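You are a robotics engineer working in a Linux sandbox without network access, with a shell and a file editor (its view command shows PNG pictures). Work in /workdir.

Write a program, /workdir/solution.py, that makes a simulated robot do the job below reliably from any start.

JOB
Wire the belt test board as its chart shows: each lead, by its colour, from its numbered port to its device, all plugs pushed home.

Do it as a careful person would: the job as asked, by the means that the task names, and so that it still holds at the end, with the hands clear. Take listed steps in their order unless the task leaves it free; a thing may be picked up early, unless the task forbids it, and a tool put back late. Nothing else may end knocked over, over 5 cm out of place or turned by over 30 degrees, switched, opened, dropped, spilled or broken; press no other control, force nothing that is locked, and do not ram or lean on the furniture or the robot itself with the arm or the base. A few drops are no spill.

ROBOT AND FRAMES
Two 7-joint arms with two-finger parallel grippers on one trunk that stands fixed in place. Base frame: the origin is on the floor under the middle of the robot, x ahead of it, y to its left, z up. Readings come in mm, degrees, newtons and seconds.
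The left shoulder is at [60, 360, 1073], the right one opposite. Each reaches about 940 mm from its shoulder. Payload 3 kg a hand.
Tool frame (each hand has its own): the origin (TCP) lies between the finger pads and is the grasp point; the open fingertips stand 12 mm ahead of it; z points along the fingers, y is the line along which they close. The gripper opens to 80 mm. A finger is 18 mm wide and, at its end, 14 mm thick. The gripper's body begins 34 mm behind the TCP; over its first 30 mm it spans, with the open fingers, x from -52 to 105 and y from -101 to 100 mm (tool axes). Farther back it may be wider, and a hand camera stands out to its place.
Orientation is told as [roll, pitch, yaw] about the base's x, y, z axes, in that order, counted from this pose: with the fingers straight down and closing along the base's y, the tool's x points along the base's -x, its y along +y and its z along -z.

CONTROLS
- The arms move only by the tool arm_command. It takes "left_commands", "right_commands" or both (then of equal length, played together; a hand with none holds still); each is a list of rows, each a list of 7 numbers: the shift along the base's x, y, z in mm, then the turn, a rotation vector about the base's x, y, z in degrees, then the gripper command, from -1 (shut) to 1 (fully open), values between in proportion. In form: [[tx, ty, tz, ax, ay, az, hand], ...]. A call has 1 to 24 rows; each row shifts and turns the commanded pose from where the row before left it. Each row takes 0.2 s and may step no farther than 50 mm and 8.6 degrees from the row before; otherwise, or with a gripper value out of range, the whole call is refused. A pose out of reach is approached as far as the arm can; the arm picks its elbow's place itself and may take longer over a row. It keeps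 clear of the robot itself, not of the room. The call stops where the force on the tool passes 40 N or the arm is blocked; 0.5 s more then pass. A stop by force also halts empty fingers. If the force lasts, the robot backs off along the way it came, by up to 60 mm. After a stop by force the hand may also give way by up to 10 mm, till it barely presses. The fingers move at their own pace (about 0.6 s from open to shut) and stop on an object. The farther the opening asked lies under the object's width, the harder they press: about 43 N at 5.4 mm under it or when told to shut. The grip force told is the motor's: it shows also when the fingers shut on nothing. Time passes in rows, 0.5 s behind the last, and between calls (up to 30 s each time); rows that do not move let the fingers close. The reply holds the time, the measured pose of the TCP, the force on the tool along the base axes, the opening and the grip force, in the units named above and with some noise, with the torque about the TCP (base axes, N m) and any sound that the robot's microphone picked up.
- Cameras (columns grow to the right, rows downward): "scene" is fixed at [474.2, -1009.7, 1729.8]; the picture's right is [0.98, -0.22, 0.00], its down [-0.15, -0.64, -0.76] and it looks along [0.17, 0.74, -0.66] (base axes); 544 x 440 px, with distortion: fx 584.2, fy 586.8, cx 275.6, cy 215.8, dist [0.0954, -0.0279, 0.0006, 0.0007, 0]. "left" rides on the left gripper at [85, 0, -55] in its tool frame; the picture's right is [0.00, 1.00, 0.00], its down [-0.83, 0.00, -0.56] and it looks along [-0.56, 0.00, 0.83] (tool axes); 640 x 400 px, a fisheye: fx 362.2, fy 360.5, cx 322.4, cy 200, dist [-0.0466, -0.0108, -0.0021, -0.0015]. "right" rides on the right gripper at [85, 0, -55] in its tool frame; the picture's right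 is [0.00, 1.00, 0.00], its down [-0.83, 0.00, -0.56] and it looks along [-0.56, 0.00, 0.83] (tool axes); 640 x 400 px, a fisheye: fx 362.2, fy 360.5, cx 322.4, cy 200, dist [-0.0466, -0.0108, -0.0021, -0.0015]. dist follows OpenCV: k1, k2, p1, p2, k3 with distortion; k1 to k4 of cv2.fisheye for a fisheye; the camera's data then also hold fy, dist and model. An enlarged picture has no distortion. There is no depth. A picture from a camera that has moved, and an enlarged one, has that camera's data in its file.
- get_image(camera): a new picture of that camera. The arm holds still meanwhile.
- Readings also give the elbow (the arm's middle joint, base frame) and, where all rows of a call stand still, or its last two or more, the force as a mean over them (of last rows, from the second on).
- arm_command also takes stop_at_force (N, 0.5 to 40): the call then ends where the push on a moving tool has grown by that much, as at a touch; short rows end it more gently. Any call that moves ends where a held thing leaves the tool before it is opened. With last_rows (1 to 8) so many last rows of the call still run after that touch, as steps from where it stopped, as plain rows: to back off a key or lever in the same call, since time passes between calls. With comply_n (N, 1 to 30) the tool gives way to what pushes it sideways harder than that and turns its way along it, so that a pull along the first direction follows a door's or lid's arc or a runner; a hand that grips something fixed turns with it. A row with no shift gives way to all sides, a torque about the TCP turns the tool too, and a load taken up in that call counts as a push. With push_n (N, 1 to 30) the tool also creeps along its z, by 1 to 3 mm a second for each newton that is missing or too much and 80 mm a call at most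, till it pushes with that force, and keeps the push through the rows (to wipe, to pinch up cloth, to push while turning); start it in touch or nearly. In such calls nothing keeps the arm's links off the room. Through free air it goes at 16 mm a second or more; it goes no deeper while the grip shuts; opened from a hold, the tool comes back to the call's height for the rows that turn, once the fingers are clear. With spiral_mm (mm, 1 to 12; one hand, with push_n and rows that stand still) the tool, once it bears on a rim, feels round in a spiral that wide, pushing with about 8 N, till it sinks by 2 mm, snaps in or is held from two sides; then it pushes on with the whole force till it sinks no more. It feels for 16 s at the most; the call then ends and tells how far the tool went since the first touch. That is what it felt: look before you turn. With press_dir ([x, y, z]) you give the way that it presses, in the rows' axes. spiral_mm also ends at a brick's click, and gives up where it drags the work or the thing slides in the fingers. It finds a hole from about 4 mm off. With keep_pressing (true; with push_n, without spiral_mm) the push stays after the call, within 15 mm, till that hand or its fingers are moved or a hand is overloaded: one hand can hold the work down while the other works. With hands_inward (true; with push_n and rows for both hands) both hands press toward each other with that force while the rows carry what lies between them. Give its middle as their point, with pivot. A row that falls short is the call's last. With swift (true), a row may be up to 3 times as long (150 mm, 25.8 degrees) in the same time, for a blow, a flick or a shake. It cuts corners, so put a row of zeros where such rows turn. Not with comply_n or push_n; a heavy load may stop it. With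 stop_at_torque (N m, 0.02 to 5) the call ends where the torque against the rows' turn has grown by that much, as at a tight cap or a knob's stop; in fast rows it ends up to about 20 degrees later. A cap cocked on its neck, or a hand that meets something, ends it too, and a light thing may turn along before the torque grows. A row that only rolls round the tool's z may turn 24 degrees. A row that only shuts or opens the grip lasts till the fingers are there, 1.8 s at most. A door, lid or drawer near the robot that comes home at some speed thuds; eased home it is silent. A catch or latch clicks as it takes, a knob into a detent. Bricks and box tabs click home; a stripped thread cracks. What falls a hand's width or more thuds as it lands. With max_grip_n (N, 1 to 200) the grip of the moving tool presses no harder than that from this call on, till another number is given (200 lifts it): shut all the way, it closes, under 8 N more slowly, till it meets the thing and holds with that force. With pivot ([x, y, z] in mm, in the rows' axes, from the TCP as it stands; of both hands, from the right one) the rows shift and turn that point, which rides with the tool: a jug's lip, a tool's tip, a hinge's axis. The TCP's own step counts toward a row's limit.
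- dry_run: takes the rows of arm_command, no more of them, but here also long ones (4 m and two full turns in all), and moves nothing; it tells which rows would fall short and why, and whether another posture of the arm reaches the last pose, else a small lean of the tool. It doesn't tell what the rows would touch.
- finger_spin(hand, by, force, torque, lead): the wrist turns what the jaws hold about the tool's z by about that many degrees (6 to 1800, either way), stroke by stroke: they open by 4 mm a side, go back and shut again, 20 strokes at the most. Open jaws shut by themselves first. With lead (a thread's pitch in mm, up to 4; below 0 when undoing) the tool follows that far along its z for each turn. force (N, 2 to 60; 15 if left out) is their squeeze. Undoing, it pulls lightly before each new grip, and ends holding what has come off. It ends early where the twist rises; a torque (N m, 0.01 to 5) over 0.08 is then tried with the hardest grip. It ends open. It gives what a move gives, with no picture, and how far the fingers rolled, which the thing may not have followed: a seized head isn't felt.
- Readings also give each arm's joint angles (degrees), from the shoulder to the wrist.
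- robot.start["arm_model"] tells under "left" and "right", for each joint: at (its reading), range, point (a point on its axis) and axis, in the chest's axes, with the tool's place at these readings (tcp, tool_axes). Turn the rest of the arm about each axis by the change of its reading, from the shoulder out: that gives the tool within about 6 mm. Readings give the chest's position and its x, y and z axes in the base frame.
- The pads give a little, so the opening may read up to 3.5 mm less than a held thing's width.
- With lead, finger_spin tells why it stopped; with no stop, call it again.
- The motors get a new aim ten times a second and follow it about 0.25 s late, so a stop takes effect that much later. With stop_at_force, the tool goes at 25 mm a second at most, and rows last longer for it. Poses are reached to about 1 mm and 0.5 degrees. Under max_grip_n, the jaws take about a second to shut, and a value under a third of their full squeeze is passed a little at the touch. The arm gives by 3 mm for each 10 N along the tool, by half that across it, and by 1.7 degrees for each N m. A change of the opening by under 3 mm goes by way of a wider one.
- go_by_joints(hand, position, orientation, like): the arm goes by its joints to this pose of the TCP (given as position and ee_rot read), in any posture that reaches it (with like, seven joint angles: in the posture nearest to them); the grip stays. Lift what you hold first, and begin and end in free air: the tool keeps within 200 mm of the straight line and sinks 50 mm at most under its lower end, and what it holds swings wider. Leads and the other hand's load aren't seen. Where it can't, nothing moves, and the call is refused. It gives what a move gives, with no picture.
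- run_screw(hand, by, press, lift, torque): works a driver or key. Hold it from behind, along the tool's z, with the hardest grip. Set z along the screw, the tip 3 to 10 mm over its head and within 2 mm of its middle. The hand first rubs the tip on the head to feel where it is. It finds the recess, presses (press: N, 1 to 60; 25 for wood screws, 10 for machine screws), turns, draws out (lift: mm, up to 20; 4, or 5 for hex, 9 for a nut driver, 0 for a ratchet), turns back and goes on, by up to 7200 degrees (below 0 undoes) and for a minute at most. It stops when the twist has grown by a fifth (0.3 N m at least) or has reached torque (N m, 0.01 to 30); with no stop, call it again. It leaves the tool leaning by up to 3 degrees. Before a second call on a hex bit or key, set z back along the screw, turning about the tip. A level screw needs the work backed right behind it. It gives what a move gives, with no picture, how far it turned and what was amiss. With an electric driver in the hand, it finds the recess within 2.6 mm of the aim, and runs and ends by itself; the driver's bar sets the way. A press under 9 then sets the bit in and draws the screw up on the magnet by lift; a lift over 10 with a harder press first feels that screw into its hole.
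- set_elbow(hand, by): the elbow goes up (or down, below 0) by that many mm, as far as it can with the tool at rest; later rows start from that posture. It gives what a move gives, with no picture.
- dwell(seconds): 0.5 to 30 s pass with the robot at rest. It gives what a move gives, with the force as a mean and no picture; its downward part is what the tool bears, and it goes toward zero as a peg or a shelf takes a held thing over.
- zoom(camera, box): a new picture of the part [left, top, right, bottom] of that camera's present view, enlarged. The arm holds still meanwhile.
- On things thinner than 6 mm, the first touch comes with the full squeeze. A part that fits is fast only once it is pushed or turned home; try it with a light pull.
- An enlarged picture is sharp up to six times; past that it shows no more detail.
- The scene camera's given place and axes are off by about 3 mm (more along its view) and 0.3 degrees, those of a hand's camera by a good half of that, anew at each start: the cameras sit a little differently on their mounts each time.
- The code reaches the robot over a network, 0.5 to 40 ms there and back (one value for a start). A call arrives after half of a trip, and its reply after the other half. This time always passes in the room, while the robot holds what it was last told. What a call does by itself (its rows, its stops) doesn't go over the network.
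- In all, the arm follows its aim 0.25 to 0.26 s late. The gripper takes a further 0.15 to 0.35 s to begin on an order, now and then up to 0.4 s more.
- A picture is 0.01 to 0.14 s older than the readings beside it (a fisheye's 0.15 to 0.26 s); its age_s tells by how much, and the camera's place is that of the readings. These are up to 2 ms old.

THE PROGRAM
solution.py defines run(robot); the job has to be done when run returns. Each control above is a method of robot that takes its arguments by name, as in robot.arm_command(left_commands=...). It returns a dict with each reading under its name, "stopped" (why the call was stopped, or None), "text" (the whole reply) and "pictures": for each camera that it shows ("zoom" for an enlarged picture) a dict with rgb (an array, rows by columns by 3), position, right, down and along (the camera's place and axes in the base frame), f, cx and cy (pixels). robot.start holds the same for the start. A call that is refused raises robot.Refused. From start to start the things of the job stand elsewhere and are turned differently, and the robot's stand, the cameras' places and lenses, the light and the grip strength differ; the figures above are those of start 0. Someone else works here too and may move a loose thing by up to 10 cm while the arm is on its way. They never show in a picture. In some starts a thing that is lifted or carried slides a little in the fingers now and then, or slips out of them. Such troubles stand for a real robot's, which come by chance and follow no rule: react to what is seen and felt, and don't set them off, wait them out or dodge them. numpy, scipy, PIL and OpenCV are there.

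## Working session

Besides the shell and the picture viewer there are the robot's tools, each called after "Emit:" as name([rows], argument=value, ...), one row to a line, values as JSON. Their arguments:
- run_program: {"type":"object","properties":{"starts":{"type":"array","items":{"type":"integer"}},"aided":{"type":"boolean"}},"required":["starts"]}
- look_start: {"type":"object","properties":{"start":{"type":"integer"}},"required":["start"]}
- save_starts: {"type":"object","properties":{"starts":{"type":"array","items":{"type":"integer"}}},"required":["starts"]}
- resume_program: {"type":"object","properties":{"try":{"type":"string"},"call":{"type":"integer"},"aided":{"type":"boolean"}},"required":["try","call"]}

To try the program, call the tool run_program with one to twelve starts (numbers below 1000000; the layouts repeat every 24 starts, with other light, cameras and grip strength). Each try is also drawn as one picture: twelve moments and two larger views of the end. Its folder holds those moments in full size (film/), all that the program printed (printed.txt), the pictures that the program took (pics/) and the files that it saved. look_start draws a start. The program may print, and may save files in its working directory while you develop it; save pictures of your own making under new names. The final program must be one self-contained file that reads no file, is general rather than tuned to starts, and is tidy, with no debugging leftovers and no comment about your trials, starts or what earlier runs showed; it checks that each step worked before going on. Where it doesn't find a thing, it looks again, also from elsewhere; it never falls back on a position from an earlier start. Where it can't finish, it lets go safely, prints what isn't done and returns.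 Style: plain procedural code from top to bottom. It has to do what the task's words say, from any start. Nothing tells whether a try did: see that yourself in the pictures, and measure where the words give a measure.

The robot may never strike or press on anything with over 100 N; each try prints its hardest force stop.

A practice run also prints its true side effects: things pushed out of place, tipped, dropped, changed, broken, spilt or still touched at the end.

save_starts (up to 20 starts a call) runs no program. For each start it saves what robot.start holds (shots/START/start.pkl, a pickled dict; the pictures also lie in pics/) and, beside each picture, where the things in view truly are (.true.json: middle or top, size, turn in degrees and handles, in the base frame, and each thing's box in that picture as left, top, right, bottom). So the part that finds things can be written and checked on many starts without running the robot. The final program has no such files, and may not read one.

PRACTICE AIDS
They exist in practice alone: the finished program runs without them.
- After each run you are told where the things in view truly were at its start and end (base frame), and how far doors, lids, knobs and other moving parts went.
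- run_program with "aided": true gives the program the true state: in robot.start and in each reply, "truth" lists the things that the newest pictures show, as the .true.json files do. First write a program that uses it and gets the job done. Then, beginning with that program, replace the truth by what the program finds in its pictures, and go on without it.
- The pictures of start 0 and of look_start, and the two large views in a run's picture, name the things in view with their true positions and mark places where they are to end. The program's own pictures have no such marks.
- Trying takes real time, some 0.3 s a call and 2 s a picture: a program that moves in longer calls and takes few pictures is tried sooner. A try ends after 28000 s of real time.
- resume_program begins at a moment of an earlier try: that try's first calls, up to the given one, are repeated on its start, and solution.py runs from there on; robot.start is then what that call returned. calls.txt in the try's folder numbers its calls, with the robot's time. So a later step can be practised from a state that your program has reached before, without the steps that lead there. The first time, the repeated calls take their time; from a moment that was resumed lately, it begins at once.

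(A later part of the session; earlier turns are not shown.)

View /workdir/v/a.png

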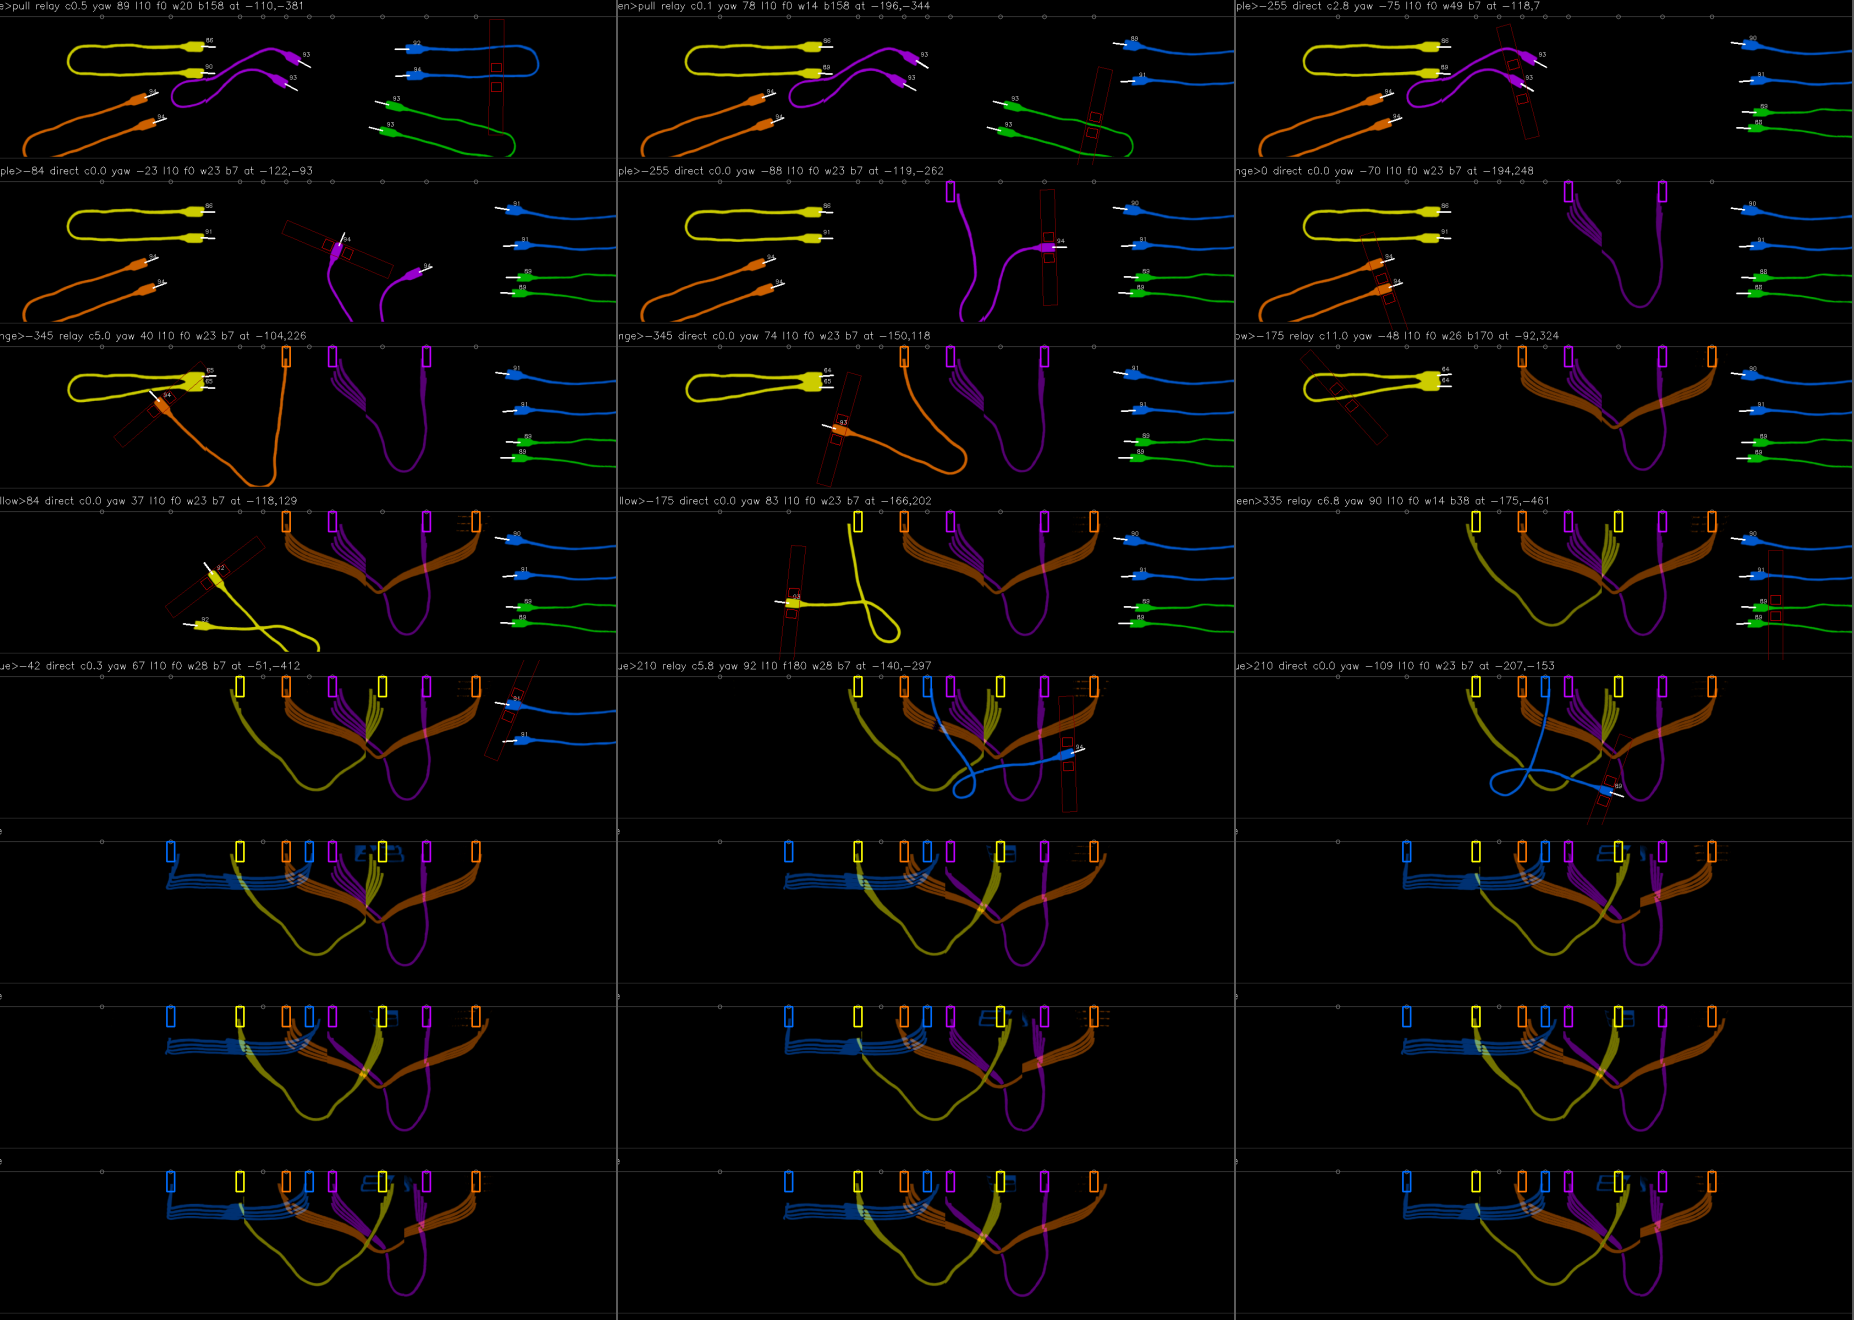

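View /workdir/v/b.png

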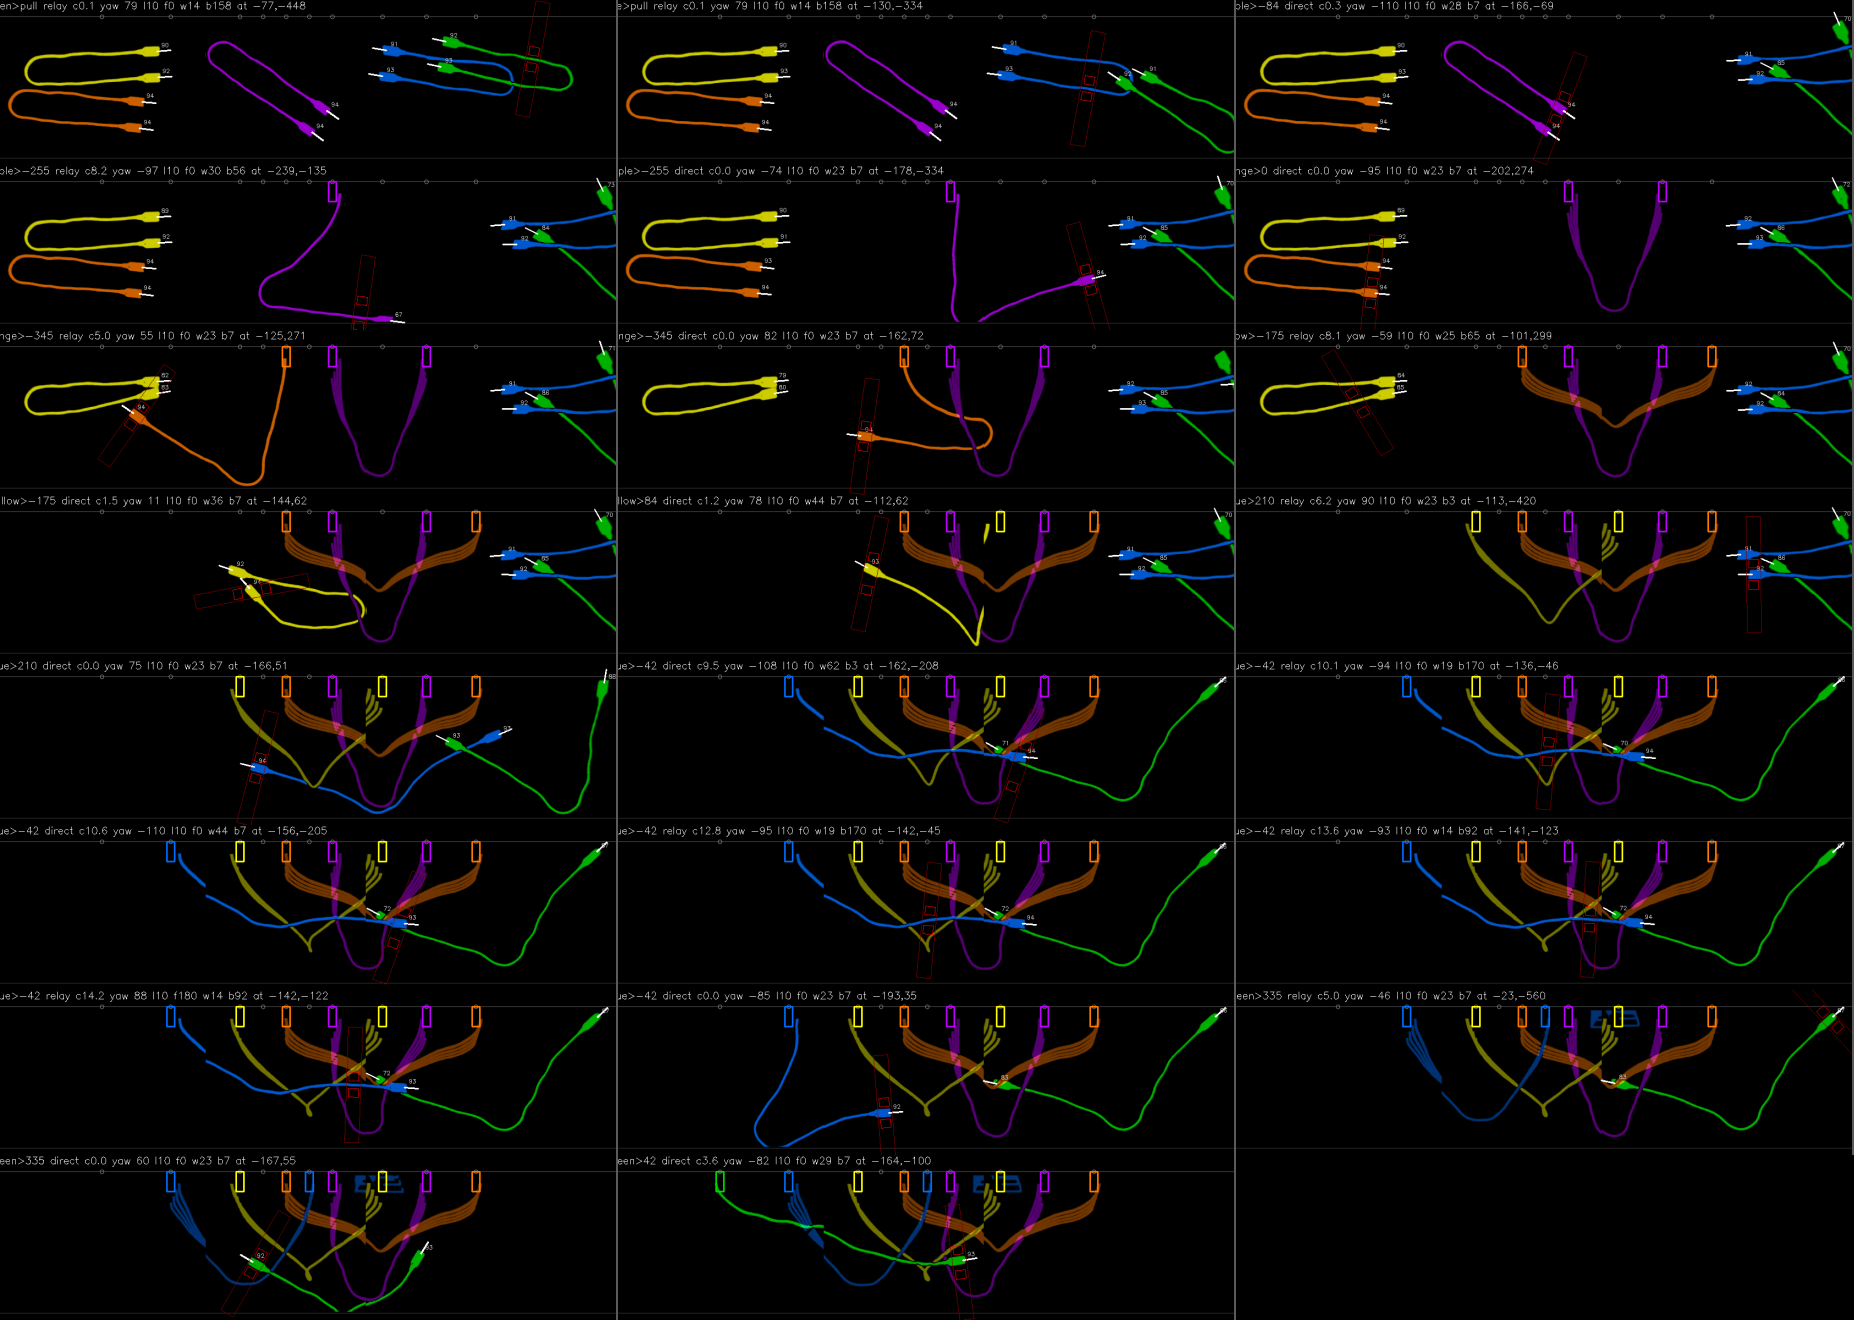

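```bash
cd /workdir; wc -l src/*; cat src/a_base.py; cat src/d_survey.py
```

```text
  242 src/a_base.py
   66 src/b_board.py
  175 src/c_calib.py
  215 src/d_survey.py
  295 src/e_plan.py
  194 src/f_handle.py
   71 src/g_run.py
 1258 total
"""Wires the belt test board as its chart shows.

The program finds the board, calibrates the hand cameras on its sockets and reads the chart.
From then on it works in the board frame: origin on the bench under the middle port, x into the
board, y to the left, z up. Lengths are in mm, angles in degrees.
"""
from itertools import product
from types import SimpleNamespace as Record

import cv2
import numpy as np
from scipy import ndimage, optimize
from scipy.spatial.transform import Rotation

HANDS = ("left", "right")
SIDE = {"left": 1, "right": -1}
OTHER = {"left": "right", "right": "left"}
SHOULDER = np.array([60.0, 360.0, 1073.0])
ARM_LENGTH = 700.0
WRIST_RANGE = (-195.0, 112.0)
SETTLE = 5

# The leads' colours, as hue and saturation.
SHADES = {"orange": (21, 0.76), "yellow": (51, 0.77), "green": (135, 0.58), "blue": (221, 0.69),
          "purple": (266, 0.50)}
COLOURS = tuple(SHADES)

# The board.
PORTS = 5
PORT_PITCH = 42.0
SOCKET_Z = 52.0
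HOLE_RADIUS = 4.4
LABEL_Z = (12.5, 32.5)
FACE_STEP = 0.5
BOX_HEIGHT = 90.0
BENCH_DEPTH = 254
BENCH_SIDE = 600
HAND_ROOM = {1: 585.0, -1: 720.0}

# A plug, by distance from its middle toward its tip.
PLUG_RADIUS = 7.5
PLUG_TIP = 25.5
PIN_LENGTH = 11.0
PLUG_OUTLINE = ((3.7, 7.5), (-21.5, 7.5), (-25.5, 4.9), (-25.6, 4.1), (-35.5, 3.0))
CABLE_RADIUS = 2.2
HALF_LEAD = 235.0
SEATED_X = PIN_LENGTH - PLUG_TIP

# Handling.
GRIP_AT = -7.0
LEAN = 10.0
LOOK_Z = 115.0
CARRY_Z = 88.0
PUSH_FORCE = 20.0
HOME_WITHIN = 1.2
PULL_AT = 160.0
PULL_LANES = (-95.0, -190.0)
RELAY_COST = 5.0
NO_WAY = 1000.0
MOST_TURNS = 45


from dbg import DEBUG


class GiveUp(Exception):
    """The job can't go on."""


# ---------------------------------------------------------------- geometry

def unit(v):
    return v / np.linalg.norm(v, axis=-1, keepdims=True)


def wrap(angle):
    return (angle + 180.0) % 360.0 - 180.0


def heading(yaw):
    """The level unit vector at that angle."""
    a = np.radians(yaw)
    return np.stack([np.cos(a), np.sin(a), np.zeros_like(a)], -1)


def at_height(place, z):
    return np.array([place[0], place[1], z], float)


def turn_z(yaw):
    return Rotation.from_euler("z", yaw, degrees=True).as_matrix()


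def tool_axes(yaw, lean, roll=0.0):
    """The tool's axes as columns. The hand faces along yaw and leans back by lean."""
    turn = Rotation.from_euler("xyz", [roll, -lean, yaw], degrees=True)
    return turn.as_matrix() @ np.diag([-1.0, 1.0, -1.0])


def project(pic, points):
    """Pixels of points in a hand camera's picture."""
    q = (np.asarray(points, float) - pic.position) @ pic.axes.T
    if pic.dist is None:
        scale = 1.0 / np.maximum(q[..., 2], 1e-3)
    else:
        r = np.hypot(q[..., 0], q[..., 1]) + 1e-9
        t = np.arctan2(r, q[..., 2])
        scale = t * np.polyval([*pic.dist[::-1], 1.0], np.minimum(t, 1.1) ** 2) / r
    return q[..., :2] * scale[..., None] * pic.focal + pic.centre


def rays(pic, pixels):
    """Unit lines of sight through pixels."""
    xy = (np.asarray(pixels, float) - pic.centre) / pic.focal
    r = np.linalg.norm(xy, axis=-1, keepdims=True) + 1e-9
    t = np.arctan(r)
    if pic.dist is not None:
        for _ in range(20):
            t = r / np.polyval([*pic.dist[::-1], 1.0], np.minimum(t, 1.1) ** 2)
    return np.concatenate([xy / r * np.sin(t), np.cos(t)], -1) @ pic.axes


def sample(image, pixels):
    """The image's values at a 2D array of pixels; zero outside it."""
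    uv = np.clip(pixels, -9999, 9999).astype(np.float32)
    return cv2.remap(image, uv[..., 0], uv[..., 1], cv2.INTER_LINEAR)


def face_points(ys, zs):
    """A grid of points on the board's front plane, a row for each z."""
    y, z = np.meshgrid(ys, zs)
    return np.stack([np.zeros_like(y), y, z], -1)


def likeness(a, b):
    """The correlation of two arrays."""
    a, b = a - a.mean(), b - b.mean()
    return float((a * b).sum() / (np.linalg.norm(a) * np.linalg.norm(b) + 1e-9))


# ---------------------------------------------------------------- arms and cameras

def new_job(robot):
    """All that the program knows. Until the board is found, its frame is the base frame."""
    return Record(robot=robot, reading=robot.start, origin=np.zeros(3), board_yaw=0.0, wiring=None,
                  grip={hand: 1.0 for hand in HANDS}, mount={hand: np.zeros(6) for hand in HANDS}, white={},
                  plugged={colour: [] for colour in COLOURS}, pulls={colour: 0 for colour in COLOURS},
                  misses=[], relays=[])


def to_board(job, point):
    return (np.asarray(point, float) - job.origin) @ turn_z(job.board_yaw)


def bearing(job, hand, place):
    """The direction of a place from the hand's shoulder, and its level distance."""
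    away = (place - to_board(job, SHOULDER * [1, SIDE[hand], 1]))[..., :2]
    return np.degrees(np.arctan2(away[..., 1], away[..., 0])), np.linalg.norm(away, axis=-1)


def pose(job, hand):
    """The hand's place and its (yaw, lean, roll); the yaw is counted on past half a turn with the wrist."""
    place = to_board(job, job.reading[hand + "_position"])
    roll, pitch, yaw = job.reading[hand + "_ee_rot"]
    wound = SIDE[hand] * job.reading[hand + "_joint angles"][6] + bearing(job, hand, place)[0]
    return place, np.array([wound + wrap(yaw - job.board_yaw - wound), -pitch, roll])


def force(job, hand):
    return np.array(job.reading[hand + "_force"]) @ turn_z(job.board_yaw)


def gap(job, hand):
    return job.reading[hand + "_finger_gap"]


def play(job, hand, steps, **options):
    """Plays steps (shift and turn, board axes). Returns whether they ran to their end."""
    to_base = turn_z(job.board_yaw)
    rows = [[*map(float, to_base @ s[:3]), *map(float, to_base @ s[3:]), job.grip[hand]]
            for s in np.asarray(steps, float)]
    for first in range(0, len(rows), 24):
        job.reading = job.robot.arm_command(**{hand + "_commands": rows[first:first + 24]}, **options)
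        if job.reading["stopped"]:
            return False
    return True


def steps_through(job, hand, waypoints, step):
    """Steps from the hand's pose through waypoints (place, yaw, lean)."""
    place, angles = pose(job, hand)
    steps = []
    for target, yaw, lean in waypoints:
        shift, turn = target - place, np.array([yaw, lean, 0.0]) - angles
        count = int(max(1, np.ceil(np.linalg.norm(shift) / step),
                        np.ceil(np.abs(turn).sum() / min(8.0, 3.0 + step / 7))))
        for i in range(count):
            change = tool_axes(*(angles + turn * (i + 1) / count)) @ tool_axes(*(angles + turn * i / count)).T
            steps.append([*(shift / count), *Rotation.from_matrix(change).as_rotvec(degrees=True)])
        place, angles = place + shift, angles + turn
    return steps


def move(job, hand, waypoints, step=45.0, rest=0, **options):
    """Goes through waypoints, then stands still for rest rows. Returns whether it got there."""
    return play(job, hand, steps_through(job, hand, waypoints, step) + [np.zeros(6)] * rest, **options)


def trim(job, hand, place, yaw, lean, within=0.35):
    """Takes out what a move has left of its error."""
    for _ in range(4):
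        now, angles = pose(job, hand)
        if np.linalg.norm(place - now) < within and np.abs(angles - [yaw, lean, 0]).max() < 0.35:
            break
        if not move(job, hand, [(place, yaw, lean)], step=10.0):
            return False
    return True


def placed(job, shot, mount):
    """A picture from the robot with its camera in the board frame, corrected by mount."""
    axes = np.array([shot["right"], shot["down"], shot["along"]], float) @ turn_z(job.board_yaw)
    return Record(rgb=shot["rgb"], grey=shot.get("grey"), position=to_board(job, shot["position"]) + mount[:3] @ axes,
                  axes=Rotation.from_rotvec(mount[3:], degrees=True).as_matrix() @ axes,
                  focal=np.array([shot["f"], shot.get("fy", shot["f"])]),
                  centre=np.array([shot["cx"], shot["cy"]]),
                  dist=shot["dist"] if shot.get("model") == "fisheye" else None)


def shoot(job, hand, box=None):
    """A new picture as the robot gives it, enlarged if a box is named."""
    if box is None:
        shot = job.robot.get_image(camera=hand)["pictures"][hand]
    else:
        shot = job.robot.zoom(camera=hand, box=[int(b) for b in box])["pictures"]["zoom"]
    return dict(shot, hand=hand, grey=shot["rgb"].astype(np.float32).mean(-1))


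def look(job, hand, box=None):
    return placed(job, shoot(job, hand, box), job.mount[hand])


# ---------------------------------------------------------------- seeing the leads

# The bench in front of the board is mapped on a grid of points 1 mm apart.
MAP = np.mgrid[-BENCH_DEPTH:0, -BENCH_SIDE:BENCH_SIDE, 0:1][..., 0].transpose(1, 2, 0).astype(float)


def cell(points):
    """The map's row and column at points; beyond the map, those of its rim."""
    return (np.clip(np.rint(points[..., 0] + BENCH_DEPTH), 0, BENCH_DEPTH - 1).astype(int),
            np.clip(np.rint(points[..., 1] + BENCH_SIDE), 0, 2 * BENCH_SIDE - 1).astype(int))


def spread(places, yaws, ahead, aside):
    """For each place and yaw, the points that lie so far ahead of it and to its left."""
    yaws = np.asarray(yaws, float)[..., None]
    return (np.asarray(places)[..., None, :] + heading(yaws) * np.asarray(ahead)[..., None]
            + heading(yaws + 90) * np.asarray(aside)[..., None])


def patch(ahead, aside):
    """All pairs of the two ranges, as two flat arrays."""
    return [grid.ravel() for grid in np.meshgrid(ahead, aside)]


def plug_radius(along):
    return np.interp(along, *np.transpose(PLUG_OUTLINE[::-1]))


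def seated_plugs(job):
    """The colour and socket of each plug that is in, from left to right."""
    return sorted(((colour, y) for colour in COLOURS for y in job.plugged[colour]), key=lambda plug: -plug[1])


def open_sockets(job, colour):
    return [y for y in job.wiring[colour] if y not in job.plugged[colour]]


def paint(job, masks, hand, pic, part):
    """Brings a part of the leads' maps up to date from a picture.

    Near the board a finished lead hangs in the air; it is marked wherever it may be."""
    points = MAP[part]
    heights = np.clip(0.5 * (points[:, :1] + 150), 0, 45) * [0, 0, 1]
    pixels = [project(pic, points + [0, 0, 6.0] + share * heights) for share in (0, 0.33, 0.66, 1)]
    in_view = ((pixels[0] > 2) & (pixels[0] < np.array(pic.grey.shape[::-1]) - 3)).all(-1)
    for colour, mask in hue_masks(pic, job.white[hand]).items():
        for y in job.plugged[colour]:
            ends = face_points([y - 10, y + 10], SOCKET_Z + np.array([-10.0, 10])).reshape(-1, 3)
            outline = project(pic, np.concatenate([ends, ends - [48, 0, 0]])).astype(np.int32)
            cv2.fillConvexPoly(mask, cv2.convexHull(outline), 0)
        shown = np.max([ndimage.map_coordinates(mask, at.T[::-1], order=1)
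                        for at in (pixels[:1] if open_sockets(job, colour) else pixels)], 0)
        masks[colour][part] = np.where(in_view, shown, masks[colour][part])
        masks[colour][-6:] = 0


def all_but(masks, colour):
    return np.max([masks[other] for other in COLOURS if other != colour], 0)


def find_plugs(masks, colour, count):
    """Up to count loose plugs of a colour, the clearest first."""
    own, others = cv2.GaussianBlur(masks[colour], (0, 0), 0.8), all_but(masks, colour)
    along, aside = patch(np.arange(-38.0, 12, 1.5), np.arange(-12.0, 12.1, 1.5))
    depth = np.minimum(plug_radius(along) + 0.5 - np.abs(aside), PLUG_OUTLINE[0][0] + 1.0 - along)
    weight = np.clip(depth / 2.5, -1, 1) * (depth > -6)
    along, aside, weight = along[weight != 0], aside[weight != 0], weight[weight != 0]

    def best_fit(place, yaws, shifts):
        places = spread(place, yaws, *shifts)
        at = cell(places[:, :, None, :2] + spread(np.zeros(3), yaws, along, aside)[:, None, :, :2])
        scores = (2 * own[at] - 1 + 1.4 * others[at] * (weight > 0)) @ weight / np.abs(weight).sum()
        k, j = np.unravel_index(scores.argmax(), scores.shape)
        return Record(colour=colour, place=places[k, j], yaw=yaws[k], score=scores[k, j], seen=True)

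    thickness = cv2.distanceTransform((own > 0.5).astype(np.uint8), cv2.DIST_L2, 5)
    found = []
    while thickness.max() > 4.2 and len(found) < 10:
        row, column = np.unravel_index(thickness.argmax(), thickness.shape)
        cv2.circle(thickness, (int(column), int(row)), 14, 0, -1)
        rough = best_fit(MAP[row, column], np.arange(-180.0, 180, 8), patch(np.arange(-2.0, 21, 2), [-2.0, 0, 2]))
        found.append(best_fit(rough.place, rough.yaw + np.arange(-9.0, 10, 1.5),
                              patch(np.arange(-2.0, 3), np.arange(-2.1, 2.2, 0.7))))
    plugs = []
    for plug in sorted(found, key=lambda plug: -plug.score):
        body = plug.place - 9 * heading(plug.yaw)
        if plug.score > 0.6 and all(np.linalg.norm(body - (p.place - 9 * heading(p.yaw))) > 12 for p in plugs):
            plugs.append(plug)
    return plugs[:count]


def joined(mask):
    """A lead's map in black and white, with the places joined where it leaves the map and comes back."""
    own = (mask > 0.4).astype(np.uint8)
    for rim in (own[0], own[:, 0], own[:, -1]):
        rim[:] = np.maximum.accumulate(rim) & np.maximum.accumulate(rim[::-1])[::-1]
    return own


def times_covered(mask):
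    """How many times other things lie across a lead."""
    areas = cv2.connectedComponentsWithStats(cv2.dilate(joined(mask), np.ones((2, 2), np.uint8)))[2][1:, 4]
    return max(int((areas > 50).sum()) - 1, 0)


def cable_distance(masks, colour, start):
    """A map of the distance along a lead from start; it bridges places where something covers the lead."""
    own = joined(masks[colour])
    covered = (all_but(masks, colour) > 0.2) & (cv2.dilate(own, np.ones((31, 31), np.uint8)) > 0)
    way = cv2.dilate(own | covered, np.ones((5, 5), np.uint8))
    rows, columns = np.nonzero(own)
    reached, steps = np.zeros_like(own), np.zeros(own.shape, np.uint16)
    if len(rows):
        nearest = np.argmin(np.hypot(rows - cell(start)[0], columns - cell(start)[1]))
        reached[rows[nearest], columns[nearest]] = 1
    shapes = [cv2.getStructuringElement(shape, (3, 3)) for shape in (cv2.MORPH_CROSS, cv2.MORPH_RECT)]
    for step in range(int(2 * HALF_LEAD) + 40):
        steps += reached
        reached = cv2.dilate(reached, shapes[step % 2]) & way
    return np.where((steps > 0) & (masks[colour] > 0.4), steps.max() - steps.astype(float), np.inf)


def loose_plugs(job, masks, colour):
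    """A lead's plugs that are still to be plugged in.

    For one that isn't seen, the last visible end of its cable stands in, with the length that lies beyond it."""
    count = len(open_sockets(job, colour))
    plugs = find_plugs(masks, colour, count) if count else []
    if len(plugs) < count and (masks[colour] > 0.5).sum() > 200:
        known = [plug.place for plug in plugs] + [np.array([-30.0, y, 0]) for y in job.plugged[colour]]
        distance = cable_distance(masks, colour, (known + [np.array([-150.0, 0, 0])])[0])
        end = np.unravel_index(np.where(np.isfinite(distance), distance, -1).argmax(), distance.shape)
        plugs.append(Record(colour=colour, place=MAP[end], yaw=0.0, score=0.0, seen=False,
                            beyond=max(2 * HALF_LEAD - distance[end], 0)))
    return plugs


def plug_depth(pic, pixels, middle, axis):
    """How deep each pixel's line of sight cuts into a plug's coloured part; below zero it passes by."""
    along = np.unique([*np.arange(-35.5, 3.7, 2.0), *np.transpose(PLUG_OUTLINE)[0]])
    lines, offset = rays(pic, pixels), pic.position - middle
    reach = (along - offset @ axis) / (lines @ axis)[:, None]
    off_axis = offset + reach[..., None] * lines[:, None] - along[:, None] * axis
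    return (plug_radius(along) - np.linalg.norm(off_axis, axis=-1)).max(1)


def fit_plug(job, hand, colour, pic, expected, yaw, doubt):
    """The middle and axis of a plug in a close picture, or None.

    doubt tells how far it may be off the expected pose: in x, y, z, pitch and yaw."""
    mask = cv2.GaussianBlur(hue_masks(pic, job.white[hand])[colour], (0, 0), 2.0)
    pixels = np.stack(patch(np.arange(120, mask.shape[1] - 120, 6), np.arange(3, mask.shape[0], 6)), -1)
    shown = mask[pixels[:, 1], pixels[:, 0]]

    def plug(x):
        return expected + x[:3], tool_axes(yaw + x[4], x[3]) @ [-1.0, 0, 0]

    def misses(x, softness, near):
        fill = 0.5 + 0.5 * np.tanh(plug_depth(pic, pixels[near], *plug(x)) / softness)
        return np.concatenate([fill - shown[near], x / doubt])

    x = np.zeros(5)
    for softness, band in ((1.5, 9.0), (0.7, 3.0), (0.35, 1.5)):
        near = np.abs(plug_depth(pic, pixels, *plug(x))) < band
        x = optimize.least_squares(misses, x, args=(softness, near), loss="soft_l1", f_scale=0.3,
                                   xtol=1e-3, ftol=1e-4).x
    depth = plug_depth(pic, pixels, *plug(x))
    inside, outside = shown[depth > 0.7], shown[(depth < -0.7) & (depth > -2.5)]
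    DEBUG("fit", x.round(2), round(inside.mean(), 2), round(outside.mean(), 2), held=(pic, pixels, depth))
    return plug(x) if len(inside) and len(outside) and inside.mean() - outside.mean() > 0.6 else None


def held_plug(job, hand, colour):
    """The middle and axis of the plug that the hand holds toward the board, or None."""
    place, (yaw, _, _) = pose(job, hand)
    expected = place + [-GRIP_AT, 0, PLUG_RADIUS - grasp_height(LEAN)]
    return fit_plug(job, hand, colour, look(job, hand, (215, 190, 425, 400)), expected, yaw, [12, 2, 6, 12, 3])


def short_of_home(job, colour, socket):
    """How far a plug stands out of its socket, seen from close by; None if it isn't in it."""
    hand = server(job, socket)
    park(job, OTHER[hand])
    home = np.array([SEATED_X, socket, SOCKET_Z])
    grip_width(job, hand, 80)
    travel(job, hand, np.array([-45.0, socket, LOOK_Z + 10]), 0.0, LEAN, rest=SETTLE)
    plug = fit_plug(job, hand, colour, look(job, hand, (240, 110, 400, 270)), home, 0.0, [6, 0.2, 0.02, 3, 3])
    DEBUG("inspect", colour, round(socket), plug and round(home[0] - plug[0][0], 2), truth=(job, colour, socket))
    return home[0] - plug[0][0] if plug and home[0] - plug[0][0] < PIN_LENGTH - 2 else None


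def survey(job, first, shift):
    """Maps the leads from above and strikes off plugs that have come out of their sockets.

    The first hand looks at the middle and at its side, the other at its own."""
    park(job, OTHER[first])
    views = []
    for hand, aside in ((first, 0.0), (first, 290.0), (OTHER[first], 290.0)):
        aside = SIDE[hand] * aside + shift
        travel(job, hand, np.array([-170.0, aside, 235]), 0.0, -7.0, rest=2)
        views.append((hand, aside, look(job, hand)))
    for colour, socket in seated_plugs(job):
        hand, _, pic = min(views, key=lambda view: abs(view[1] - socket))
        body = project(pic, spread([SEATED_X, socket, SOCKET_Z], 0.0, *patch(range(-18, -3, 2), range(-3, 4, 2))))
        shown = hue_masks(Record(rgb=sample(pic.rgb, body[None])), job.white[hand])[colour].mean()
        DEBUG("seated", colour, round(socket), round(shown, 2), truth=(job, colour, socket))
        if shown < 0.5 and short_of_home(job, colour, socket) is None:
            job.plugged[colour].remove(socket)
    masks = {colour: np.zeros(MAP.shape[:2], np.float32) for colour in COLOURS}
    nearest = np.argmin([np.abs(MAP[..., 1] - aside) for _, aside, _ in views], 0)
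    for k, (hand, _, pic) in enumerate(views):
        paint(job, masks, hand, pic, nearest == k)
    return masks
```

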